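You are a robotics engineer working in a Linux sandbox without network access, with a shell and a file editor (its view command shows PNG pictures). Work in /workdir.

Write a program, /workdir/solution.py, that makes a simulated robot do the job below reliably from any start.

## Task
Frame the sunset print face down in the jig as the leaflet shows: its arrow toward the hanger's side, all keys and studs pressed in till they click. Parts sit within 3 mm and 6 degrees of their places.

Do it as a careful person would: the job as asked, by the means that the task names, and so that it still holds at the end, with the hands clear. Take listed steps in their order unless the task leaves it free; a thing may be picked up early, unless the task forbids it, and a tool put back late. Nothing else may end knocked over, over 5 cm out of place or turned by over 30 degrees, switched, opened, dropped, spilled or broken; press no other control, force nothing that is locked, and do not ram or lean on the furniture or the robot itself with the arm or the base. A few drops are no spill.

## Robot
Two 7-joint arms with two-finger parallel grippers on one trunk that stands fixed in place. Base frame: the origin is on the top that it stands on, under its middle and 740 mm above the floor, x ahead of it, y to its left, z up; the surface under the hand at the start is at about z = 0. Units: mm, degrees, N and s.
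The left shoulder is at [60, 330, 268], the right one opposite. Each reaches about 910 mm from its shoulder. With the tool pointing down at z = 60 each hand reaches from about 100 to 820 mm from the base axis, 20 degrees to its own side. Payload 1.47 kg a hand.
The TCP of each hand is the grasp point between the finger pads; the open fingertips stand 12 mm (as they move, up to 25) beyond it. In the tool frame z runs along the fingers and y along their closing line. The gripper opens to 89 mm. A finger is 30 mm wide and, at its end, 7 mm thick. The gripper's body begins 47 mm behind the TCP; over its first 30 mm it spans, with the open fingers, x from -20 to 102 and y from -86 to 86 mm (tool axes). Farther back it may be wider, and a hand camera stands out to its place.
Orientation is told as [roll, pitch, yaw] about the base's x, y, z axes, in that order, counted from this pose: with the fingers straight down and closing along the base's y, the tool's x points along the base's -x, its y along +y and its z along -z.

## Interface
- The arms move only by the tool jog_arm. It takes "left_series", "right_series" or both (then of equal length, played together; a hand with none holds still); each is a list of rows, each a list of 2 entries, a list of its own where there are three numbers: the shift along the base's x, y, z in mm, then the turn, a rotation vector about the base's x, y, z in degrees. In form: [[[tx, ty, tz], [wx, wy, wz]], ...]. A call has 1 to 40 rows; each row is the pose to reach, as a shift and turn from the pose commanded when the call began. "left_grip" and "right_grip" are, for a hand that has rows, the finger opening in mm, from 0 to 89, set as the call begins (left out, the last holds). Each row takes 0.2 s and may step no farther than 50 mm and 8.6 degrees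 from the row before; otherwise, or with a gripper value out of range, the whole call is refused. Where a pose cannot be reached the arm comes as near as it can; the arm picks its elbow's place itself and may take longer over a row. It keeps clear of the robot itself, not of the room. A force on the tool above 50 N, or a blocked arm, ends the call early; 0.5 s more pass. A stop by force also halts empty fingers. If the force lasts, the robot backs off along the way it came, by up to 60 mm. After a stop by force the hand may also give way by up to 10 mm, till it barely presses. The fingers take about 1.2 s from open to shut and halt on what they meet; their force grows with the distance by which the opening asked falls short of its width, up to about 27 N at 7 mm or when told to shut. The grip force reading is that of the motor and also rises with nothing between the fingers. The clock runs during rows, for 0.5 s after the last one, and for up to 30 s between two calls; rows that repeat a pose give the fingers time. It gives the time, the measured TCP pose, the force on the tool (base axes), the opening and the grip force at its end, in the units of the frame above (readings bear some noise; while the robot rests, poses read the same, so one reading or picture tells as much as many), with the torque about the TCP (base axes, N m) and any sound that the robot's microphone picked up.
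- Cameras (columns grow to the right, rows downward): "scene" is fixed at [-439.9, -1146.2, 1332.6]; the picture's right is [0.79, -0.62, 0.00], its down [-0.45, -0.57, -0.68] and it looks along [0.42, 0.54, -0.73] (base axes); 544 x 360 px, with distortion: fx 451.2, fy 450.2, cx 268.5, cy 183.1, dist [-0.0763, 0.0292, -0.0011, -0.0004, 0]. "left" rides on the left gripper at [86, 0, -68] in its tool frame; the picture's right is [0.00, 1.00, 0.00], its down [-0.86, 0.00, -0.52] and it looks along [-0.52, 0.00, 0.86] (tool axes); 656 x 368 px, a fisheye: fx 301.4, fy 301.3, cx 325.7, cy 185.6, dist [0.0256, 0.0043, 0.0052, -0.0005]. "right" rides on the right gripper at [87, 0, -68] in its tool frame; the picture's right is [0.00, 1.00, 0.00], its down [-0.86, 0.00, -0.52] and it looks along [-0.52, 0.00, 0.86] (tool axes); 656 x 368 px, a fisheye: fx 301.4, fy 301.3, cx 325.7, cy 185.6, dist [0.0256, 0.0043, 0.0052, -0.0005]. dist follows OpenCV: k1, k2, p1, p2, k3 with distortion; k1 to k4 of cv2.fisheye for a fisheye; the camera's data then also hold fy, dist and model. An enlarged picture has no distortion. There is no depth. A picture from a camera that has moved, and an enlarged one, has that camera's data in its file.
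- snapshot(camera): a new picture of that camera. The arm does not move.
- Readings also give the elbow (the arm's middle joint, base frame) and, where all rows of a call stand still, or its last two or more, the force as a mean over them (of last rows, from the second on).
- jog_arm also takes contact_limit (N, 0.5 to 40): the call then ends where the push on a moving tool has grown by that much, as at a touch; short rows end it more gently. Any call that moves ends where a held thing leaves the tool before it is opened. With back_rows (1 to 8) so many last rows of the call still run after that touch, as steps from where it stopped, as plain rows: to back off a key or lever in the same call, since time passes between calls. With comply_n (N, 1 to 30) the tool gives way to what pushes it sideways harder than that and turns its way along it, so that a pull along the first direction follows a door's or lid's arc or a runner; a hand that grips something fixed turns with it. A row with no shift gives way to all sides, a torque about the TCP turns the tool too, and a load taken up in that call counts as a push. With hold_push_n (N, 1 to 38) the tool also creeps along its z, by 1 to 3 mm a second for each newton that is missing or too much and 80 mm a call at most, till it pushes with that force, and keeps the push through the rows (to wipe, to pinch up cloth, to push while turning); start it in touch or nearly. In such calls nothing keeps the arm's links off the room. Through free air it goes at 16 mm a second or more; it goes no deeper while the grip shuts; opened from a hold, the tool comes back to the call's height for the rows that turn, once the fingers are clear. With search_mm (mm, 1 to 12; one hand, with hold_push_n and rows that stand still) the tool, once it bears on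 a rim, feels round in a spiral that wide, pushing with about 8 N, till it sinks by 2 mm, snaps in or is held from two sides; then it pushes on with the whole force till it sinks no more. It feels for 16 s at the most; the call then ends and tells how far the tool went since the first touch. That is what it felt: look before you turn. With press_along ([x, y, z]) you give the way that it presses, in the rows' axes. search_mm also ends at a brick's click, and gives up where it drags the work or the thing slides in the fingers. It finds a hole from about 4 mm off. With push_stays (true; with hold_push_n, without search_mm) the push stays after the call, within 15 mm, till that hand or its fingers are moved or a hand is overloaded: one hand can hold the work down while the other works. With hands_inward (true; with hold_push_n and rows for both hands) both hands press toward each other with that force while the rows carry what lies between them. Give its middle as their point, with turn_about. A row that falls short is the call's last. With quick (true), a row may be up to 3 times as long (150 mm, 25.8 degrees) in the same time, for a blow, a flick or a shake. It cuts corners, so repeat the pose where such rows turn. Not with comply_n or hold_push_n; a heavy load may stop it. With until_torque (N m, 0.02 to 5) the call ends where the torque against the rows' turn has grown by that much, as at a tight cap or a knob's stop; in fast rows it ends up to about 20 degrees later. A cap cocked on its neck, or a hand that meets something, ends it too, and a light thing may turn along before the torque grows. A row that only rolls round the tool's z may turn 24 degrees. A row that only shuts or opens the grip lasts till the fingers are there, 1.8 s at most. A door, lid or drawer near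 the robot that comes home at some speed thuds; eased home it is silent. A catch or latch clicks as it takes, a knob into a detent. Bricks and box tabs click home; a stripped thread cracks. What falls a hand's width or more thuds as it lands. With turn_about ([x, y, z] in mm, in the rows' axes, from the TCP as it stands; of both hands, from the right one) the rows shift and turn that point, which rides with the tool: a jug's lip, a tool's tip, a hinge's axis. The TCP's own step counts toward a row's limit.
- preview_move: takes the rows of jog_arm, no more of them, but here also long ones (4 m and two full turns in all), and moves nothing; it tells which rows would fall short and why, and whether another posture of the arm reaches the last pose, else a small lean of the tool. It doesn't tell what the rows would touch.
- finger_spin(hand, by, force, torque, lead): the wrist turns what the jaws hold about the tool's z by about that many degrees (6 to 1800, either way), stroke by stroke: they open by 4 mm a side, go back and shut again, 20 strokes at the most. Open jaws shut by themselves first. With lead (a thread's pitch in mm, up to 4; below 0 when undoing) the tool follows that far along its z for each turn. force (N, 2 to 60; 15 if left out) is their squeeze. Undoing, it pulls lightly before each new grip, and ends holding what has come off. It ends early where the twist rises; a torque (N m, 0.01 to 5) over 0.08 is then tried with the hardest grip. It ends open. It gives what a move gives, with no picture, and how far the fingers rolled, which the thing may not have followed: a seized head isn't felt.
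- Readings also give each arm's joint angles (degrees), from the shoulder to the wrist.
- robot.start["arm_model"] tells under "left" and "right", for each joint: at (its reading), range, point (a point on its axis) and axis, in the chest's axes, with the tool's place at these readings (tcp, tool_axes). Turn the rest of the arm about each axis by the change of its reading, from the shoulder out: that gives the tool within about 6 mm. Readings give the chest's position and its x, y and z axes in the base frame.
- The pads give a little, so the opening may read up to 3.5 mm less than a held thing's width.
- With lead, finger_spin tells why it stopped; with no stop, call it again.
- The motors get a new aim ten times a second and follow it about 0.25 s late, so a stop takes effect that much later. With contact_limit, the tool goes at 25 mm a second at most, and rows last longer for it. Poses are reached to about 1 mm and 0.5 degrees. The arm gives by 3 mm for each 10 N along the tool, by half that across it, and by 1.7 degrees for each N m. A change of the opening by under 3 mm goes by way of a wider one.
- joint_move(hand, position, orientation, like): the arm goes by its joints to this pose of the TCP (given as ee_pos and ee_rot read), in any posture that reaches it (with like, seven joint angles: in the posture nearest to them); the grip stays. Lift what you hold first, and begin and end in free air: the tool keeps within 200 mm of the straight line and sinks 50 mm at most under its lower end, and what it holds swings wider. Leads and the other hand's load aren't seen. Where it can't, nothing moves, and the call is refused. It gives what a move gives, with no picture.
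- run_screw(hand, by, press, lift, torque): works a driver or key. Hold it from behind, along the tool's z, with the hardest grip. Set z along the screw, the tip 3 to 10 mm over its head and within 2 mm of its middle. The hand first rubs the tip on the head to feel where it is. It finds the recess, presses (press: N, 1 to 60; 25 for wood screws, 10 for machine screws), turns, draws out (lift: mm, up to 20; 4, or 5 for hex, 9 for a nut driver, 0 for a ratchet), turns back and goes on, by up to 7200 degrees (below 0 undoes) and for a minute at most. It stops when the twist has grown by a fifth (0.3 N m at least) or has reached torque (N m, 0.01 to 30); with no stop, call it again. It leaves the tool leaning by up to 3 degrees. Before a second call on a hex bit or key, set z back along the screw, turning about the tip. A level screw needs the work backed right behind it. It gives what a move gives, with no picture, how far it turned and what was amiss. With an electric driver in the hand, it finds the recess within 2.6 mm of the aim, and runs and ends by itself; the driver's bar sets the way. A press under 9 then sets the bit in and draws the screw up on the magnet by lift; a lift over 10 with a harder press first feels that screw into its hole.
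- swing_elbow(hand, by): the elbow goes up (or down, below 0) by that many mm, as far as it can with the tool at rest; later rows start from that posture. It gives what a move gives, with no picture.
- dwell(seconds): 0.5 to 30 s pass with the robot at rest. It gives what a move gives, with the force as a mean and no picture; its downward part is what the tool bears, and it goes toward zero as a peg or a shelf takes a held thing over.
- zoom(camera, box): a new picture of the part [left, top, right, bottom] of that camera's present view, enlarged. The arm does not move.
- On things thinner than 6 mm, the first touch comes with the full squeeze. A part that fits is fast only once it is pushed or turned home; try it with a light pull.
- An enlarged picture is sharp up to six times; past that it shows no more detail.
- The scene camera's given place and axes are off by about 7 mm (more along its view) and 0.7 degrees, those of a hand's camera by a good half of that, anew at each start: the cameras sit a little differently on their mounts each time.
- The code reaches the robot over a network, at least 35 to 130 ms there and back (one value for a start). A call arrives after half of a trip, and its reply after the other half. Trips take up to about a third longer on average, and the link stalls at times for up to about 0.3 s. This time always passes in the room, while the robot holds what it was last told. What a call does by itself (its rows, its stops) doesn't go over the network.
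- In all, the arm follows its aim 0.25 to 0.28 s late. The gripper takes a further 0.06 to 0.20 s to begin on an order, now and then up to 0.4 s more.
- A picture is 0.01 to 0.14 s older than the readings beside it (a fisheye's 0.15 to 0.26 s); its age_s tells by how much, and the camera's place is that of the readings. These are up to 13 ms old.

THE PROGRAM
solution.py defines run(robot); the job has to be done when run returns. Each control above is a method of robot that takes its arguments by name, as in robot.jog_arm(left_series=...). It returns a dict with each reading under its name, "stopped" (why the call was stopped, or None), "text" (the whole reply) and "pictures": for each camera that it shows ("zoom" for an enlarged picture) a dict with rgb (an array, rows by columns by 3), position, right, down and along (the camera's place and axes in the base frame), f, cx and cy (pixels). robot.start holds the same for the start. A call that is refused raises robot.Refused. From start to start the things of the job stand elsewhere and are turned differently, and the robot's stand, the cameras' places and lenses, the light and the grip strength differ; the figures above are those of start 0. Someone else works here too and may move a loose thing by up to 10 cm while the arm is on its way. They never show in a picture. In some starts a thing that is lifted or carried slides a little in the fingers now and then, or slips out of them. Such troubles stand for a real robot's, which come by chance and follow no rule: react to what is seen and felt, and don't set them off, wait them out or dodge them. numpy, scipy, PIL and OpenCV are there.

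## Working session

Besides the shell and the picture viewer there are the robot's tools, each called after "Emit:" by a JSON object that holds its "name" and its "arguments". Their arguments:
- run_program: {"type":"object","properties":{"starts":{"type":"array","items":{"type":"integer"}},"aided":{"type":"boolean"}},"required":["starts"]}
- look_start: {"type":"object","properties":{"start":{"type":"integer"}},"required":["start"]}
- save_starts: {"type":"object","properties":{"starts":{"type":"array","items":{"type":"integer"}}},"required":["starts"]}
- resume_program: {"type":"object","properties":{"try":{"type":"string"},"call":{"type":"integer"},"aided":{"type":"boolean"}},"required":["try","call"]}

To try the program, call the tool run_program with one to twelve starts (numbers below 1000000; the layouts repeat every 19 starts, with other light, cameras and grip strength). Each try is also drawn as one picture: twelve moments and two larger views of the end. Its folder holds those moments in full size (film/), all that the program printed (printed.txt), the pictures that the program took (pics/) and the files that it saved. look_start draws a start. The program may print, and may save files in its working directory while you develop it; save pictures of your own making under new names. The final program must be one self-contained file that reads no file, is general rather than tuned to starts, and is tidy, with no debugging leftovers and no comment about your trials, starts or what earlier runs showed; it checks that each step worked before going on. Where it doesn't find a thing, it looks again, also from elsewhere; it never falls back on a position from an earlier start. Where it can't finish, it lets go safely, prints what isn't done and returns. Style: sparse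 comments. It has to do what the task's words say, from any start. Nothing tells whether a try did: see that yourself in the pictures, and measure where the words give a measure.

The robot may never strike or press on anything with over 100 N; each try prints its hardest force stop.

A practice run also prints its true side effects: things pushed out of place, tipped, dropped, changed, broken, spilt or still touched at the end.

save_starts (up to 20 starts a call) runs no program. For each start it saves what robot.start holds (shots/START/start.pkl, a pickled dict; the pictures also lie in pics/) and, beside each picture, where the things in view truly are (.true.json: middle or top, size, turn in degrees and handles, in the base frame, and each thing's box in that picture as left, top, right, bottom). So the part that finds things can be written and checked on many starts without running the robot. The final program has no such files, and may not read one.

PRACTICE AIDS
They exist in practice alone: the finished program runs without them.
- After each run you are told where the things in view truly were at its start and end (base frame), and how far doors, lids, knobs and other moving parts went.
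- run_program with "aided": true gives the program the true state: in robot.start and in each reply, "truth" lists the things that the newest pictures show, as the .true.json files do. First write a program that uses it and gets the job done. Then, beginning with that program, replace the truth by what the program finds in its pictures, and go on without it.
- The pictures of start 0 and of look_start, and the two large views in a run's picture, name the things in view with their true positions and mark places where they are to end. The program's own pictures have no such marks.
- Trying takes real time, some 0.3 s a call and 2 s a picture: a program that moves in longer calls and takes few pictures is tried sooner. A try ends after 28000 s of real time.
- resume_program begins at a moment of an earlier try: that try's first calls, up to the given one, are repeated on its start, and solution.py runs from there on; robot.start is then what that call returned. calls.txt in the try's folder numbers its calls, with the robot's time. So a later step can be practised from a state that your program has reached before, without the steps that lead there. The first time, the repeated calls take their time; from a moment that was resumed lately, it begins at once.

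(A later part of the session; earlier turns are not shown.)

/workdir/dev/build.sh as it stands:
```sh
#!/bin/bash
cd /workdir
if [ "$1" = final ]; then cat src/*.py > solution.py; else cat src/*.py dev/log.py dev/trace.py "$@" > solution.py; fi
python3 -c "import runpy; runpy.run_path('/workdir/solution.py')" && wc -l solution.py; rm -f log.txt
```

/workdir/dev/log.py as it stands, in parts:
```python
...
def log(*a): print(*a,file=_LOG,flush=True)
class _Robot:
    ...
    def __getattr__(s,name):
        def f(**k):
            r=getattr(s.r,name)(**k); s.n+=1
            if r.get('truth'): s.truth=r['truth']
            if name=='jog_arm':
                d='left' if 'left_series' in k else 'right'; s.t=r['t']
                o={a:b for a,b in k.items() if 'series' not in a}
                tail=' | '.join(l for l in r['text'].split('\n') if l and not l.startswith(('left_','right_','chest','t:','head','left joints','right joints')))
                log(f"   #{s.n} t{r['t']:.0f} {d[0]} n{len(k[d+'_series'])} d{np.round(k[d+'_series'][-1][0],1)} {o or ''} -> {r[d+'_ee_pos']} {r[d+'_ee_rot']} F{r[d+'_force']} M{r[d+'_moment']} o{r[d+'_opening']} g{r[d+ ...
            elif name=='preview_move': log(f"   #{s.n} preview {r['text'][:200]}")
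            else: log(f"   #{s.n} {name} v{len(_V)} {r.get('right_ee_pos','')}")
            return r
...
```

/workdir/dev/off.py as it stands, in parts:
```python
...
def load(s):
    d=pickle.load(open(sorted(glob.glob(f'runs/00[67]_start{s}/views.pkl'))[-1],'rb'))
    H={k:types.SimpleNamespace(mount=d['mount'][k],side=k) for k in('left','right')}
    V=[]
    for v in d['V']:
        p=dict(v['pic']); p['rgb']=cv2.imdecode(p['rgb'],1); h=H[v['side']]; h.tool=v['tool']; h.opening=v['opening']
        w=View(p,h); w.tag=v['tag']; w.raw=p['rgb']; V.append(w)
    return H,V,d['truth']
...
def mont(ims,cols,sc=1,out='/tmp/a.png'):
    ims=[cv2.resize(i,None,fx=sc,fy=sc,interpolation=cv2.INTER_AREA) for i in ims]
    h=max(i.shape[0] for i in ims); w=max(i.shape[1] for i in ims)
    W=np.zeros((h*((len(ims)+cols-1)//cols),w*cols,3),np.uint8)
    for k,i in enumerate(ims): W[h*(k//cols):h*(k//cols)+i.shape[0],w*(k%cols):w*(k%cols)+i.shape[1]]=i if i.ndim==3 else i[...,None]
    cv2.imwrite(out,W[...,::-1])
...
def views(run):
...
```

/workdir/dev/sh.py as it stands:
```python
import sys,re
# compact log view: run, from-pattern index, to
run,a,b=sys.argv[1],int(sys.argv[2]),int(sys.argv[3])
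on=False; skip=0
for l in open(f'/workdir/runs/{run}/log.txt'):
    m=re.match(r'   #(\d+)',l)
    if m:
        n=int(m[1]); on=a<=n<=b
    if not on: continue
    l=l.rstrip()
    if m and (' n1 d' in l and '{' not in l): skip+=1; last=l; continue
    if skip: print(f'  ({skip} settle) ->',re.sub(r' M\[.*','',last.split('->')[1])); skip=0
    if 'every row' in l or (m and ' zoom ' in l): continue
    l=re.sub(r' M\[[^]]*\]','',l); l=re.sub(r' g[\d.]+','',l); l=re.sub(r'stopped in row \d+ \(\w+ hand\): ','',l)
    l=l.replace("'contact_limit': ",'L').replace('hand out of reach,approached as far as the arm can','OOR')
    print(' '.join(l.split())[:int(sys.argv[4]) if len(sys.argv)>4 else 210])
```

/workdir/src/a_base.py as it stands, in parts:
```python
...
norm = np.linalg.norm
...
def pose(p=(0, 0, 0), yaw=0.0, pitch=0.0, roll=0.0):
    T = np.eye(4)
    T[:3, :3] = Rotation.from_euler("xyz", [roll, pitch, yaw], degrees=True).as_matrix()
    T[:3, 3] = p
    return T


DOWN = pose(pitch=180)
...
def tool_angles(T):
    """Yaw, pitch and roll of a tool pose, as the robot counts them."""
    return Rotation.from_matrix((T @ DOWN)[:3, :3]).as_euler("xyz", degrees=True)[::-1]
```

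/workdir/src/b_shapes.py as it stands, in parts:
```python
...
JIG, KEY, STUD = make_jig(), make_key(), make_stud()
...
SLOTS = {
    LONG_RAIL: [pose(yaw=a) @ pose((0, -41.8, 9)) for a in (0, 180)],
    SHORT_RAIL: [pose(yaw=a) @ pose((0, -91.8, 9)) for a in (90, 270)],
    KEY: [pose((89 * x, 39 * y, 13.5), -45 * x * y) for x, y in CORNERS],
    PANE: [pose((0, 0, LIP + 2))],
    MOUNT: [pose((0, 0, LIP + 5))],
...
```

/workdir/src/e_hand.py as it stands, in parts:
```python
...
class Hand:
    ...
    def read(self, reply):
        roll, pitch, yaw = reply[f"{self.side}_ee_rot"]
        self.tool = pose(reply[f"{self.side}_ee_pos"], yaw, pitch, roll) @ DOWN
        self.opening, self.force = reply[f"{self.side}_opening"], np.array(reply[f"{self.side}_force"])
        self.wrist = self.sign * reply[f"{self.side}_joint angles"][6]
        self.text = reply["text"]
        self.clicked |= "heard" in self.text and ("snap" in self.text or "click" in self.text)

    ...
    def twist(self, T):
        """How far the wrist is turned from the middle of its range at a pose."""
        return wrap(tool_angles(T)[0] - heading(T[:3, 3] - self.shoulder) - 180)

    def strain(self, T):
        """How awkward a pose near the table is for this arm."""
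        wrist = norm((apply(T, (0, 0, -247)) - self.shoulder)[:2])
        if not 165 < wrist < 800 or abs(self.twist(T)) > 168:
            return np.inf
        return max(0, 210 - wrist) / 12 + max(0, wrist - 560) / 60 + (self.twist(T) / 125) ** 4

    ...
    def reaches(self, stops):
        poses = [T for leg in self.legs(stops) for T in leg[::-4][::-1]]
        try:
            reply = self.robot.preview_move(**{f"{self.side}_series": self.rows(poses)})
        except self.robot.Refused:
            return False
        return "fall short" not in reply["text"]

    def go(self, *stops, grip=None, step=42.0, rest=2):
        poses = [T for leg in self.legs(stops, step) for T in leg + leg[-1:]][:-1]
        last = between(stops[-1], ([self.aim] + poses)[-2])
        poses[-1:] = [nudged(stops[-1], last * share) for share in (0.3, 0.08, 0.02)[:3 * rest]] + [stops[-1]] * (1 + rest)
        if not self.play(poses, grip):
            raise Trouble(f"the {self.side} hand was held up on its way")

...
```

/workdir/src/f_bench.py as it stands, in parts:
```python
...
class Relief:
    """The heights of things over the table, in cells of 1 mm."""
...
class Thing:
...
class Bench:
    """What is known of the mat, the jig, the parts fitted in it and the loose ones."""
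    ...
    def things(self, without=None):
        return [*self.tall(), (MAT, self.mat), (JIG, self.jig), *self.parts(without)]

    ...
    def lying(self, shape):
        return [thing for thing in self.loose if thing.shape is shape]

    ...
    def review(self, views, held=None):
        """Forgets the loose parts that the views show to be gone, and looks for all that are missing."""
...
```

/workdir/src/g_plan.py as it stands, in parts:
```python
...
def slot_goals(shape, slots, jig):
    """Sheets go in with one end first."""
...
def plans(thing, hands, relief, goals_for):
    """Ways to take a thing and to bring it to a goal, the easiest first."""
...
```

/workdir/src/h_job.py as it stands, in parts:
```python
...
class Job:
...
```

```bash
cd /workdir && for s in 16 3 10 15; do echo == $s; grep -E "search_mm" runs/015_start$s/log.txt | sed -E 's/ M\[[^]]*\]//; s/\{.*\}//' | cut -c1-330; done; python3 dev/sh.py 015_start15 92 119 150 | grep -v '^=in_f'
```

```text
== 16
== 3
   #271 t401 r n4 d[0. 0. 0.]  -> [374.1,26.1,65.9] [-0.1,-7.1,-135.3] F[0.5,1.5,-0.2] o21.9 g28.1 the right tool went since the first touch: [-2.5,-2.9,-3.8] | stopped in row 4 (right hand): it sank and bears again,or is held from two sides; the commanded pose is now the measured one
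   #597 t899 r n4 d[0. 0. 0.]  -> [376.3,70.4,66.3] [0.0,-0.2,-120.0] F[0.0,-0.7,0.9] o21.6 g27.8 the right tool went since the first touch: [-2.1,-1.3,-9.5] | heard: snap | stopped in row 4 (right hand): it sank and bears again,or is held from two sides; the commanded pose is now the measured one
== 10
   #656 t961 l n4 d[0. 0. 0.]  -> [376.9,21.1,66.1] [0.2,0.3,119.5] F[0.8,-1.1,1.4] o21.3 g28.0 the left tool went since the first touch: [-0.3,3.2,-9.4] | heard: snap | stopped in row 4 (left hand): it sank and bears again,or is held from two sides; the commanded pose is now the measured one
   #739 t1108 r n4 d[0. 0. 0.]  -> [446.3,18.7,67.3] [-0.1,-7.5,-119.8] F[0.9,0.4,-0.3] o21.1 g27.3 the right tool went since the first touch: [-0.8,-2.9,-9.5] | heard: snap | stopped in row 4 (right hand): it sank and bears again,or is held from two sides; the commanded pose is now the measured one
== 15
   #604 t943 l n4 d[0. 0. 0.]  -> [377.4,69.5,65.6] [0.3,0.2,120.0] F[0.0,0.6,2.0] o22.0 g27.9 the left tool went since the first touch: [-0.8,0.8,-8.6] | heard: snap | stopped in row 4 (left hand): it sank and bears again,or is held from two sides; the commanded pose is now the measured one
   #646 t1005 r n4 d[0. 0. 0.]  -> [448.0,71.2,65.4] [0.0,0.2,-150.0] F[0.5,-0.7,1.1] o21.6 g27.9 the right tool went since the first touch: [-1.0,-0.8,-8.6] | heard: snap | stopped in row 4 (right hand): it sank and bears again,or is held from two sides; the commanded pose is now the measured one
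   #672 t1053 r n4 d[0. 0. 0.]  -> [377.4,153.5,65.2] [-1.0,0.5,-89.7] F[-1.2,-0.6,1.2] o21.8 g27.6 the right tool went since the first touch: [0.0,-0.9,-8.5] | heard: snap | stopped in row 4 (right hand): it sank and bears again,or is held from two sides; the commanded pose is now the measured one
#92 t177 l n2 d[0. 0. 0.] -> [98.5,-138.0,33.0] [0.1,0.0,37.9] F[-1.3,0.2,0.6] o26.1
=recheck <long rail [ 84.5 -148.3 9. 37.8 -0. -0. ] s1 f1> [v21] -> [0.70 [ 84.77 -148.65 8.96 37.63 -0. -0.01]]
#94 t179 l n6 d[ 0. 0. 20.] -> [99.2,-137.2,52.9] [0.1,0.0,37.9] F[0.4,0.0,-0.7] o26.1
#96 t185 l n25 d[354.9 269.6 26.9] -> [453.1,132.6,80.4] [0.2,0.1,90.1] F[0.0,1.0,-0.1] o26.1
INSERT Goal([453.6 115. 30. 90. -0. 0. ] slot)
=fit jig [v22] [ 0.16 0.32 -0. -0. -0. -0.15] 0.98
#98 t186 l n2 d[-1.3 0.2 -0. ] -> [452.0,131.7,80.4] [0.2,0.1,90.1] F[-0.6,0.7,0.5] o26.1
#99 t188 l n6 d[ 0. 0. -17.] {L3} -> [452.5,131.5,63.3] [0.2,0.1,90.1] F[0.1,-0.1,-0.6] o26.1
  (7 settle) ->  [452.7,132.5,62.8] [0.2,0.1,90.1] F[0.6,-0.5,-0.3]
#107 t196 l n9 d[ 0. 0. -8.7] {L3} -> [451.8,133.3,55.9] [0.1,0.4,89.7] F[-0.9,-1.0,1.2] o26.1 touch
#108 t197 l n2 d[ 1.5 -0. 0. ] {L3} -> [452.2,133.4,55.9] [0.0,0.4,89.7] F[0.1,0.5,0.8] o26.1 touch
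#109 t198 l n1 d[0. 0. 0.] {'left_grip': 35.0} -> [451.4,132.5,54.9] [0.1,0.4,89.8] F[1.0,-0.2,-0.9] o35.0
  (1 settle) ->  [451.4,132.5,55.0] [0.0,0.4,89.8] F[0.1,-0.1,-0.3]
#111 t201 l n6 d[ 0. 0. 25.] -> [451.9,132.5,81.4] [0.0,0.4,89.7] F[0.5,0.3,-0.3] o35.0
SECURE <long rail [453.7 115.2 30. 89.9 -0. 0. ] s1 f0>
#112 t204 l n10 d[ 1.5 -17.4 -3.7] {'left_grip': 0.0} -> [453.5,116.8,76.0] [0.1,0.4,89.8] F[0.2,-1.3,0.3] o0.0
  (3 settle) ->  [453.6,115.4,76.9] [0.1,0.4,89.8] F[-0.1,0.5,0.3]
#116 t210 l n18 d[ 0. 0. -18.] {L2} -> [453.7,114.2,66.8] [0.1,0.5,89.8] F[-0.2,-0.2,0.7] o0.0 touch
#117 t215 l n25 d[0. 0. 0.] {'hold_push_n': 5} -> [454.2,113.7,66.8] [0.0,0.4,89.8] F[0.0,-0.1,4.0] o0.0
#118 t217 l n6 d[ 0. 0. 12.] -> [453.1,114.3,76.6] [0.1,0.2,89.8] F[-0.1,0.0,-0.3] o0.0
#119 t220 l n18 d[ 0.6 0.9 -17.4] {L2} -> [453.5,114.6,66.7] [0.2,0.2,89.8] F[-0.7,0.0,0.9] o0.0 touch
```

```bash
cd /workdir && grep -h 'out of reach' runs/015_start*/log.txt | sed -E 's/ F\[.*g[0-9.]+ / /' | cut -c1-420; cat >> dev/off.py <<'E'
def fake(side):
    h=Hand.__new__(Hand); h.side=side; h.sign=1 if side=='left' else -1; h.shoulder=np.array([60.,330*h.sign,0]); h.aim=pose((400,0,100),180)@DOWN; h.wrist=0; return h
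def bench_of(run):
    SH={s.name:s for s in SLOTS}; f=f'/tmp/bench_{run}.pk'
    if not os.path.exists(f):
        V=views(run); sv=[V[i] for i in range(8)]; fin={}
        for i in range(len(V)):
            h=V[i].hand if i in range(12,24) or i>len(V)-2 or i%5==0 else None
            if h and (i>15): fin[h.side]=h
        for v in sv:
            g=fin.get(v.hand.side) or next(V[i].hand for i in range(8,16) if V[i].hand.side==v.hand.side); v.hand.mount=g.mount; v.hand.grey=g.grey
        b=Bench(sv); b.review(sv); pickle.dump((b.mat,b.jig,[(t.shape.name,t.T,t.sure) for t in b.loose]),open(f,'wb'))
    M,J,L=pickle.load(open(f,'rb'))
    b=Bench.__new__(Bench); b.mat=M; b.jig=J; b.fitted=[]; b.loose=[Thing(SH[n],T,u) for n,T,u in L]; return b
E
cat > /tmp/t3.py <<'E'
exec(open('dev/off.py').read())
b=bench_of('015_start3'); hands=[fake('right'),fake('left')]
th=min(b.lying(STUD),key=lambda t:norm(t.place-(174,-232,23))); b.loose=[th]; b.fitted=[(s,T) for s in SLOTS for T in SLOTS[s] if s is not STUD]
r=Relief(b.things(th)); g=slot_goals(STUD,SLOTS[STUD][2:3],b.jig)
pl=plans(th,hands,r,lambda grip:g)
print(len(pl))
for h in hands:
  for p in [p for p in pl if p.hand is h][:12]:
    A,B=th.T@p.grip,p.goal.T@p.grip
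    print(f'c{p.cost:.1f}',p.hand.side[0],'pick',np.r_[p.hand.twist(A),tool_angles(A)].round(),round(h.strain(A),1),'place',np.r_[p.hand.twist(B),tool_angles(B)[1:2]].round())
import glob
for s in range(19):
    d=pickle.load(open(f'shots/{s}/start.pkl','rb')); print(s,d['left_ee_pos'],d['left_elbow'],d['right_ee_pos'],d['right_elbow'],d['right_joint angles']) if s<4 else 0
print([j['range'] for j in d['arm_model']['right']['joints']] if 'joints' in d['arm_model']['right'] else d['arm_model']['right'])
E
OMP_NUM_THREADS=1 python3 /tmp/t3.py
```

```text
   #540 t774 r n7 d[  0.  -0. -20.] {'contact_limit': 4} -> [214.1,310.4,42.6] [0.1,8.9,-89.9] right hand out of reach,approached as far as the arm can: row 5 (row 5: the arm would meet the robot's body; short by 4.0 mm and 0.0 degrees)
   #563 t828 r n7 d[  0.   0. -20.] {'contact_limit': 4} -> [214.3,311.1,42.0] [0.3,8.9,-89.9] right hand out of reach,approached as far as the arm can: row 7 (row 7: the arm would meet the robot's body; short by 6.0 mm and 0.0 degrees)
   #705 t1043 l n7 d[ -0.  -0. -20.] {'contact_limit': 4} -> [207.1,-298.8,44.8] [-0.3,0.1,91.8] left hand out of reach,approached as far as the arm can: row 6 (row 6: the arm would meet the robot's body; short by 6.0 mm and 0.0 degrees)
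   #827 t1275 l n7 d[  0.   0. -20.] {'contact_limit': 4} -> [127.6,-224.8,48.7] [0.1,-0.1,121.3] left hand out of reach,approached as far as the arm can: row 4 (row 4: the arm would meet the robot's body; short by 5.0 mm and 0.0 degrees)
   #493 t766 r n7 d[  0.   0. -20.] {'contact_limit': 4} -> [215.3,361.0,42.6] [-0.2,8.8,-89.8] right hand out of reach,approached as far as the arm can: row 6 (row 6: the arm would meet the robot's body; short by 4.0 mm and 0.0 degrees)
   #776 t1209 r n14 d[ -0.4   5.5 -11.4] {'right_grip': 0.0} -> [448.1,158.0,93.5] [0.1,10.5,-102.7] right hand out of reach,approached as far as the arm can: row 5 (row 5: joint 1 at its end (1 is at the shoulder); short by 2.0 mm and 6.0 degrees)
   #777 t1210 r n6 d[ 0.  0. 35.]  -> [448.8,157.3,116.6] [0.2,10.5,-103.2] right hand out of reach,approached as far as the arm can: row 5 (row 5: joint 1 at its end (1 is at the shoulder); short by 11.0 mm and 0.0 degrees)
   #419 t646 r n3 d[  0.3  -0.7 -25. ]  -> [213.7,354.9,63.0] [-0.1,8.8,-89.6] right hand out of reach,approached as far as the arm can: row 3 (row 3: the arm would meet the robot's body; short by 8.0 mm and 0.0 degrees)
   #420 t649 r n10 d[  1.2   6.1 -27.4] {'contact_limit': 4} -> [214.9,359.6,43.1] [0.1,8.9,-90.0] right hand out of reach,approached as far as the arm can: row 9 (row 9: the arm would meet the robot's body; short by 5.0 mm and 0.0 degrees)
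   #458 t690 r n7 d[  0.   0. -20.] {'contact_limit': 4} -> [215.7,359.4,43.1] [-0.1,8.9,-89.6] right hand out of reach,approached as far as the arm can: row 7 (row 7: the arm would meet the robot's body; short by 5.0 mm and 0.0 degrees)
502
c5.0 r pick [ -13. -152.   -9.   -0.] 1.9 place [68. -9.]
c5.0 r pick [  17. -122.   -9.   -0.] 1.9 place [-82.  -9.]
c5.0 r pick [  17. -122.   -9.   -0.] 1.9 place [98. -9.]
c5.1 r pick [ -13. -152.   -9.   -0.] 1.9 place [-112.   -9.]
c5.3 r pick [ -13. -152.   -9.   -0.] 1.9 place [-22.  -9.]
c5.4 r pick [  17. -122.   -9.   -0.] 1.9 place [ 8. -9.]
c5.5 r pick [-42. 178.  -9.  -0.] 2.2 place [128.  -9.]
c5.6 r pick [ -13. -152.  -18.   -0.] 0.0 place [-112.  -18.]
c5.6 r pick [  18. -122.  -18.   -0.] 0.0 place [ 99. -18.]
c5.7 r pick [ 46. -92.  -9.  -0.] 2.4 place [128.  -9.]
c5.8 r pick [-43. 178.  -9.  -0.] 2.5 place [-52.  -9.]
c5.8 r pick [-44. 178. -18.  -0.] 0.0 place [128. -18.]
c1.8 l pick [-14.  88.  -0.   0.] 0.2 place [24.  0.]
c1.9 l pick [ 16. 118.  -0.   0.] 0.2 place [-36.  -0.]
c1.9 l pick [ 46. 148.  -0.   0.] 0.2 place [-6.  0.]
c1.9 l pick [ 16. 118.  -0.   0.] 0.2 place [54.  0.]
c1.9 l pick [-14.  88.  -0.   0.] 0.2 place [-66.  -0.]
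c2.0 l pick [ 76. 178.  -0.  -0.] 0.4 place [24.  0.]
c2.1 l pick [ 76. 178.  -0.  -0.] 0.4 place [-66.  -0.]
c2.1 l pick [ 46. 148.  -0.   0.] 0.2 place [84.  0.]
c2.2 l pick [ 46. 148.  -0.   0.] 0.2 place [-96.  -0.]
c2.3 l pick [-104.   -2.    0.    0.] 0.7 place [24.  0.]
c2.4 l pick [ 106. -152.   -0.   -0.] 0.7 place [-36.  -0.]
c2.4 l pick [-104.   -2.    0.    0.] 0.7 place [-66.  -0.]
0 [533.8, 14.5, 285.5] [196.9, 274.7, 527.6] [444.8, -418.7, 263.3] [61.3, -233.1, 548.3] [-68.3, -24.6, 47.8, 126.5, 18.9, 71.5, 150.6]
1 [422.9, 187.7, 308.0] [35.6, 364.8, 565.9] [407.0, -220.0, 307.8] [68.8, -477.8, 528.8] [78.1, -36.0, -45.8, 124.5, -25.2, 83.0, -138.4]
2 [372.0, 122.3, 328.5] [45.6, 397.8, 558.4] [406.9, -220.5, 319.5] [68.0, -474.7, 527.1] [77.9, -35.7, -45.0, 122.7, -24.5, 84.7, -138.8]
3 [394.7, 306.7, 351.5] [59.3, 536.9, 481.9] [380.9, -91.1, 352.2] [47.9, -355.0, 563.9] [46.3, -15.3, -8.2, 112.2, -2.2, 82.9, -141.3]
{'at': [78.21, -23.21, -67.25, 118.24, -22.41, 72.5, -160.21], 'range': [[-175.0, 175.0], [-116.0, 118.0], [-175.0, 175.0], [-3.0, 181.0], [-175.0, 175.0], [-95.0, 178.0], [-175.0, 175.0]], 'point': [[60.0, -330.0, 0.0], [60.0, -330.0, 0.0], [36.4, -443.1, 269.3], [87.6, -434.7, 277.3], [425.2, -344.5, 242.7], [425.2, -344.5, 242.7], [496.7, -318.7, 145.7]], 'axis': [[0.0, 0.0, 1.0], [-0.9789, 0.2042, 0.0], [-0.0805, -0.3859, 0.919], [-0.2055, 0.9086, 0.3635], [0.8973, 0.3232, -0.3006], [-0.3389, 0.9408, -0.0001], [0.0001, -0.0001, -1.0]], 'slides': [False, False, False, False, False, False, False], 'tcp': [496.8, -318.7, -4.1], 'tool_axes': [[-1.0, -0.0003, -0.0001], [-0.0003, 1.0, -0.0001], [0.0001, -0.0001, -1.0]]}
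```

```bash
cd /workdir && python3 - <<'E'
s=open('dev/log.py').read()
s=s.replace("""g{r[d+'_grasp_force']} {tail""","""g{r[d+'_grasp_force']} J{[round(a) for a in r[d+'_joint angles']]} {tail""")
s=s.replace("""            else: log(""","""            elif name in('joint_move','swing_elbow'): log(f"   #{s.n} t{r['t']:.0f} {name} {k} -> {r[k['hand']+'_ee_pos']} {r[k['hand']+'_ee_rot']} J{r[k['hand']+'_joint angles']} E{r[k['hand']+'_elbow']} {r['stopped']}")
            else: log(""")
open('dev/log.py','w').write(s)
s=open('dev/sh.py').read().replace("l=re.sub(r' M\\[[^]]*\\]','',l)","l=re.sub(r' [MJ]\\[[^]]*\\]','',l)")
open('dev/sh.py','w').write(s)
E
cat > dev/exp4.py <<'E'

def _run(robot):
    job=Job(robot); L,R=job.hand,job.idle
    for hand in (L,R): hand.go(pose((420, 330 * hand.sign, 340), 180) @ DOWN, rest=0)
    for hand in (L,R):
        hand.go(pose((340, 330 * hand.sign, 370), 180) @ DOWN, rest=0)
        try:
            r=robot.joint_move(hand=hand.side,position=[340,330*hand.sign,370],orientation=[0,0,180],like=[0,-30,0,110,0,80,0]); hand.read(r); hand.aim=hand.tool; log(r['text'][-300:])
        except robot.Refused as e: log('refused',e)
    def el(h): r=robot.dwell(seconds=0.5); log('elbow',r[h.side+'_elbow'],r[h.side+'_joint angles'])
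    L.go(pose((400,100,120),180-30)@DOWN,grip=38)
    for p,y in (((230,-580,280),150),((130,-600,300),110),((60,-620,330),90),((330,-600,330),135)):
        R.go(pose(p,y)@DOWN,rest=0); el(R)
        for q in ((174,-232,46),(127,-226,37),(208,-298,37),(100,-142,30),(250,-333,37)):
            log(p,q,[int(L.reaches([pose((q[0],q[1],120),yy)@DOWN,pose(q,yy)@DOWN])) for yy in (0,45,90,135,180)])
E
dev/build.sh dev/exp4.py
```

```text
1730 solution.py
```

Emit:
{"name": "run_program", "arguments": {"starts": [3,0], "aided": true}}

```text
start 3: the program ran to its end; ended at 38 s after 117 calls; force stops 0; side effects: none; picture: runs/016_start3/film.png
truly, at the start (base frame, mm): framing jig middle [412.0, 115.0, 19.0], turned -90.0 degrees; long mitred rail middle [272.0, 115.0, 18.0], turned -90.0 degrees; short mitred rail middle [442.0, -75.0, 18.0], turned 0.0 degrees; long mitred rail middle [207.0, 115.0, 18.0], turned -90.0 degrees; short mitred rail middle [436.0, -154.0, 18.0], turned 161.0 degrees; narrow pane middle [303.0, 365.0, 18.0], turned -90.0 degrees; window mount middle [479.0, 365.0, 18.0], turned -90.0 degrees; sunset print middle [215.0, 365.0, 19.0], turned -90.0 degrees; frame backing middle [391.0, 365.0, 20.0], turned -90.0 degrees; butterfly key middle [117.0, 13.0, 7.0], turned -63.0 degrees; butterfly key middle [125.0, -86.0, 7.0], turned -168.0 degrees; butterfly key middle [248.0, -274.0, 7.0], turned 5.0 degrees; butterfly key middle [101.0, -142.0, 7.0], turned 69.0 degrees; press stud middle [296.0, -278.0, 10.0], turned 41.0 degrees; press stud middle [158.0, 167.0, 10.0], turned -60.0 degrees; press stud middle [174.0, -232.0, 19.0], turned 51.0 degrees
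truly, at the end (base frame, mm): framing jig middle [412.0, 115.0, 19.0], turned -90.0 degrees; long mitred rail middle [272.0, 115.0, 18.0], turned -90.0 degrees; short mitred rail middle [442.0, -75.0, 18.0], turned 0.0 degrees; long mitred rail middle [207.0, 115.0, 18.0], turned -90.0 degrees; short mitred rail middle [436.0, -154.0, 18.0], turned 161.0 degrees; narrow pane middle [303.0, 365.0, 18.0], turned -90.0 degrees; window mount middle [479.0, 365.0, 18.0], turned -90.0 degrees; sunset print middle [215.0, 365.0, 19.0], turned -90.0 degrees; frame backing middle [391.0, 365.0, 20.0], turned -90.0 degrees; butterfly key middle [117.0, 13.0, 7.0], turned -63.0 degrees; butterfly key middle [125.0, -86.0, 7.0], turned -168.0 degrees; butterfly key middle [248.0, -274.0, 7.0], turned 5.0 degrees; butterfly key middle [101.0, -142.0, 7.0], turned 69.0 degrees; press stud middle [296.0, -278.0, 10.0], turned 41.0 degrees; press stud middle [158.0, 167.0, 10.0], turned -60.0 degrees; press stud middle [174.0, -232.0, 19.0], turned 51.0 degrees

start 0: the program ran to its end; ended at 41 s after 117 calls; force stops 0; side effects: none; picture: runs/016_start0/film.png
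truly, at the start (base frame, mm): framing jig middle [412.0, -85.0, 19.0], turned -90.0 degrees; long mitred rail middle [272.0, -85.0, 18.0], turned -90.0 degrees; short mitred rail middle [528.0, -437.0, 16.0], turned -160.0 degrees; long mitred rail middle [207.0, -85.0, 18.0], turned -90.0 degrees; short mitred rail middle [442.0, -345.0, 18.0], turned 0.0 degrees; narrow pane middle [303.0, 165.0, 18.0], turned -90.0 degrees; window mount middle [479.0, 165.0, 18.0], turned -90.0 degrees; sunset print middle [215.0, 165.0, 19.0], turned -90.0 degrees; frame backing middle [391.0, 165.0, 20.0], turned -90.0 degrees; butterfly key middle [191.0, -424.0, 16.0], turned 67.0 degrees; butterfly key middle [179.0, -299.0, 16.0], turned -171.0 degrees; butterfly key middle [34.0, -205.0, 7.0], turned 172.0 degrees; butterfly key middle [386.0, -296.0, 16.0], turned -55.0 degrees; press stud middle [140.0, -420.0, 10.0], turned 144.0 degrees; press stud middle [357.0, -357.0, 19.0], turned 102.0 degrees; press stud middle [191.0, -256.0, 19.0], turned -7.0 degrees
truly, at the end (base frame, mm): framing jig middle [412.0, -85.0, 19.0], turned -90.0 degrees; long mitred rail middle [272.0, -85.0, 18.0], turned -90.0 degrees; short mitred rail middle [528.0, -437.0, 16.0], turned -160.0 degrees; long mitred rail middle [207.0, -85.0, 18.0], turned -90.0 degrees; short mitred rail middle [442.0, -345.0, 18.0], turned 0.0 degrees; narrow pane middle [303.0, 165.0, 18.0], turned -90.0 degrees; window mount middle [479.0, 165.0, 18.0], turned -90.0 degrees; sunset print middle [215.0, 165.0, 19.0], turned -90.0 degrees; frame backing middle [391.0, 165.0, 20.0], turned -90.0 degrees; butterfly key middle [191.0, -424.0, 16.0], turned 67.0 degrees; butterfly key middle [179.0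, -299.0, 16.0], turned -171.0 degrees; butterfly key middle [34.0, -205.0, 7.0], turned 172.0 degrees; butterfly key middle [386.0, -296.0, 16.0], turned -55.0 degrees; press stud middle [140.0, -420.0, 10.0], turned 144.0 degrees; press stud middle [357.0, -357.0, 19.0], turned 102.0 degrees; press stud middle [191.0, -256.0, 19.0], turned -7.0 degrees
```

```bash
cd /workdir; grep -v ' preview ' runs/016_start3/log.txt | grep -E 'joint_move|^elbow|^\(|refused' | cut -c1-300;  grep -E 'joint_move|^elbow|refused|^   #[36] ' runs/016_start0/log.txt | sed -E 's/\{.*\}//' | cut -c1-200; grep preview runs/016_start3/log.txt | grep -oE 'the arm would [a-z '"'"']*|joint . at its end' | sort | uniq -c
```

```text
   #6 t14 joint_move {'hand': 'left', 'position': [340, 330, 370], 'orientation': [0, 0, 180], 'like': [0, -30, 0, 110, 0, 80, 0]} -> [339.9, 329.7, 370.0] [-0.1, 0.0, 179.9] J[15.2, -38.3, -9.6, 126.3, -6.0, 91.6, 7.3] E[-73.5, 373.7, 528.9] None
   #8 t16 joint_move {'hand': 'right', 'position': [340, -330, 370], 'orientation': [0, 0, 180], 'like': [0, -30, 0, 110, 0, 80, 0]} -> [339.5, -329.8, 370.4] [-0.2, 0.0, -179.7] J[14.7, -38.3, -9.4, 126.3, -5.7, 91.6, 6.8] E[-72.8, -373.3, 529.5] None
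elbow [-122.1, -339.2, 506.3] [-6.4, -45.6, -36.0, 138.4, -25.5, 81.8, 0.9]
(230, -580, 280) (174, -232, 46) [0, 0, 1, 1, 1]
(230, -580, 280) (127, -226, 37) [0, 0, 0, 0, 0]
(230, -580, 280) (208, -298, 37) [0, 0, 0, 1, 1]
(230, -580, 280) (100, -142, 30) [1, 1, 1, 1, 1]
(230, -580, 280) (250, -333, 37) [1, 1, 1, 1, 1]
elbow [-135.1, -274.4, 487.9] [-24.7, -51.2, -33.6, 138.0, -25.6, 88.0, 23.9]
(130, -600, 300) (174, -232, 46) [0, 0, 0, 0, 0]
(130, -600, 300) (127, -226, 37) [0, 0, 0, 0, 0]
(130, -600, 300) (208, -298, 37) [0, 0, 0, 1, 1]
(130, -600, 300) (100, -142, 30) [1, 1, 0, 0, 0]
(130, -600, 300) (250, -333, 37) [1, 1, 1, 1, 1]
elbow [-123.4, -248.7, 485.2] [-32.4, -50.9, -35.4, 131.1, -27.1, 93.6, 31.7]
(60, -620, 330) (174, -232, 46) [0, 0, 0, 0, 0]
(60, -620, 330) (127, -226, 37) [0, 0, 0, 0, 0]
(60, -620, 330) (208, -298, 37) [0, 0, 0, 1, 1]
(60, -620, 330) (100, -142, 30) [1, 1, 1, 1, 0]
(60, -620, 330) (250, -333, 37) [1, 1, 1, 1, 1]
elbow [-18.3, -353.4, 555.2] [-3.5, -23.4, -33.8, 118.6, -13.0, 81.5, 12.4]
(330, -600, 330) (174, -232, 46) [0, 0, 1, 1, 1]
(330, -600, 330) (127, -226, 37) [0, 0, 0, 0, 0]
(330, -600, 330) (208, -298, 37) [0, 0, 0, 1, 1]
(330, -600, 330) (100, -142, 30) [1, 1, 1, 1, 1]
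(330, -600, 330) (250, -333, 37) [1, 1, 1, 1, 1]
   #3 t11 r n19 d[-20.5  73.3  63.4]  -> [424.9,-345.5,326.4] [-0.1,0.1,148.6] F[-0.5,-0.2,0.4] M[-0.02,-0.05,0.01] o88.6 g0.1 J[-32,-25,24,122,10,80,19] 
   #6 t14 joint_move  -> [339.6, 330.1, 369.3] [0.0, 0.2, 179.9] J[15.0, -38.5, -9.6, 126.5, -6.0, 91.4, 7.2] E[-76.4, 377.3, 533.9] None
   #8 t17 joint_move  -> [339.9, -329.8, 369.5] [0.0, 0.2, -179.9] J[14.9, -38.5, -9.5, 126.5, -5.9, 91.4, 7.2] E[-75.2, -376.1, 527.6] None
elbow [-120.6, -343.4, 506.4] [-5.6, -45.2, -35.9, 137.8, -25.1, 82.5, 1.0]
elbow [-135.3, -273.7, 486.8] [-24.4, -51.5, -33.5, 137.7, -25.4, 88.9, 23.7]
elbow [-125.0, -248.8, 488.5] [-32.4, -50.6, -35.7, 130.5, -26.7, 94.0, 31.4]
elbow [-16.6, -355.6, 553.0] [-3.3, -23.5, -33.8, 118.7, -13.1, 81.4, 12.2]
     42 the arm would meet the other arm
      8 the arm would meet the robot's body
```

```bash
cd /workdir && python3 dev/sh.py 015_start3 115 128 170 | grep -v '^#'; python3 dev/sh.py 015_start10 790 875 170 | grep -vE '^#.*(zoom| n[0-9]+ d)' | cut -c1-170 | uniq -w 1 -c | head -40; cat > /tmp/v.py <<'E'
exec(open('dev/off.py').read())
V=views(sys.argv[1]); ids=list(map(int,sys.argv[2:])); mont([V[i].raw for i in ids],min(3,len(ids)),0.6 if len(ids)>1 else 0.9)
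E
python3 /tmp/v.py 015_start3 24 25 26
```

```text
=recheck <short rail [442.4 -76.7 18. -0.1 -0. -0. ] s1 f1> [v24] -> [0.00 [442.14 -75.49 18.04 0.03 -0.02 -0.02]]
!! pick Trouble the short rail is not as it was
RECOVER
LOOK_ROUND [441.1 -76.3 60.9]
=fit jig [v25 v26] [-0.2 -0.02 0.02 -0.01 0. 0.01] 0.80
=recheck <short rail [442.4 -76.7 18. -0.1 -0. -0. ] s0 f1> [v26 v25] -> [0.00 [443.26 -77.11 18.04 -2.59 -0.02 -0.02]]
=recheck <short rail [ 436.4 -151.5 18.1 161. 0. 0. ] s1 f0> [v26 v25] -> [0.80 [ 436.74 -151.28 18.07 160.96 0.02 0.01]]
=recheck <stud [ 494.1 -221.7 14. 0.6 0. -0. ] s1 f0> [v26 v25] -> [-0.04 [ 492.7 -221.66 14. 0.57 0. -0. ]]
=recheck <stud [157.5 167. 14. 0.5 -0. -0. ] s1 f0> [v25] -> [0.72 [156.87 167.92 14. 0.45 -0. -0. ]]
=recheck <key [125.1 -85.8 6.4 57.8 0. 0. ] s1 f0> [v25] -> [0.84 [124.03 -85.26 6.4 59.05 0. 0. ]]
=recheck <key [116.3 12.9 6.4 160.4 -0. 0. ] s1 f0> [v25] -> [0.71 [116.16 13.21 6.4 161.92 -0. 0. ]]
=review [v25 v26] -> [<short rail [398.9 -36.5 18. -1.3 -0. -0. ] s1 f0> <stud [ 495.2 -221.4 23. -1.3 -0. -0. ] s1 f0>]
PICK <short rail [398.9 -36.5 18. -1.3 -0. -0. ] s1 f0>
=choose_plan -> Plan(c2.2 right w26 m2.5 tip[ 0. 0. -1.] Goal([412.1 22.9 30. 0.1 -0. 0. ] slot) put[ 412. 23. 54. -180. 0. -0.])
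=recheck <short rail [398.9 -36.5 18. -1.3 -0. -0. ] s1 f1> [v27] -> [0.98 [398.83 -36.49 18.03 -1.38 -0.02 -0.02]]
      1 =review [v80 v81] -> [<stud [ 208.2 -298.8 14. 5.3 0. 0. ] s1 f0>]
      1 PICK <stud [ 208.2 -298.8 14. 5.3 0. 0. ] s1 f0>
      1 #793 preview left hand would fall short: row 13 (row 13: the arm would meet the robot's body; short by 4.0 mm and 0.0 degrees; no clear posture reaches the last pose from
      2 =choose_plan -> Plan(c3.1 left w21.6 m8.0 tip[ 0. 0. -2.4] Goal([446.7 110.4 42.7 89.9 -0. -0. ] slot) put[447. 110. 65. 150. -0. -0.])
      1   (4 settle) ->  [207.5,-298.5,37.4] [0.2,-0.2,65.1] F[0.1,-0.3,-0.3]
      2 =recheck <stud [ 207.8 -298.7 14. 5.3 0. 0. ] s1 f1> [v83] -> [1.00 [ 207.25 -298.25 14.01 5.32 -0. 0. ]]
      1 INSERT Goal([446.7 110.4 42.7 89.9 -0. -0. ] slot)
      2 =in_fingers v84 -> [[ 0.26 0.14 23.05 -120. 0.11 -179.87] 0.98]
      1   (1 settle) ->  [447.4,109.4,66.3] [0.2,-0.2,149.6] F[0.4,0.1,-0.5]
      1 SECURE <stud [447.1 109.8 42.7 -90.1 0. 0. ] s1 f0>
      1   (1 settle) ->  [446.4,110.5,87.0] [0.2,-0.2,149.6] F[-0.3,0.0,-0.3]
      1 PICK <stud [ 127.2 -226.6 14. 1.6 -0. 0. ] s1 f2>
      2 =choose_plan -> Plan(c0.1 left w21.6 m8.0 tip[ 0. 0. -2.4] Goal([377.1 110.5 42.7 -0.1 -0. 0. ] slot) put[377. 110. 65. 120. -0. -0.])
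      1 !! pick Trouble a finger met something
      1 RECOVER
      1 LOOK_ROUND [ 127.5 -224.8 23.7]
     11 #829 preview left hand would fall short: row 1, 2, 3, 4, 5, 6 (row 1: the arm would meet the other arm; short by 24.0 mm and 0.0 degrees; another posture of the arm reach
      1 !! look_round Trouble there is no place to look from
      1 INSPECT <stud [ 126.8 -227.3 14. 1.6 -0. -0. ] s0 f3>
      1 =review [v86 v87] -> [<stud [ 127.5 -227.3 14. 1.2 -0. -0. ] s1 f0>]
      1 PICK <stud [ 127.5 -227.3 14. 1.2 -0. -0. ] s1 f0>
      8 #849 preview left hand would fall short: row 12 (row 12: the arm would meet the robot's body; short by 8.0 mm and 0.0 degrees; no clear posture reaches the last pose from
      2 =choose_plan -> Plan(c3.2 left w21.6 m8.0 tip[ 2.2 -3.9 -1.3] Goal([377.1 110.5 42.7 -0.1 -0. 0. ] slot) put[377. 110. 66. 120. 9. -0.])
      1   (2 settle) ->  [127.4,-227.7,37.7] [0.0,9.1,121.2] F[0.4,0.4,-0.2]
      2 =recheck <stud [ 127.1 -227. 14. 1.2 -0. -0. ] s1 f1> [v89] -> [0.92 [ 126.69 -226.99 14. 1.19 0. -0. ]]
      1 INSERT Goal([377.1 110.5 42.7 89.9 -0. -0. ] slot)
      2 =in_fingers v90 -> [[ -4.93 0.24 23.56 -60.45 -5.4 -170.55] 0.92]
```

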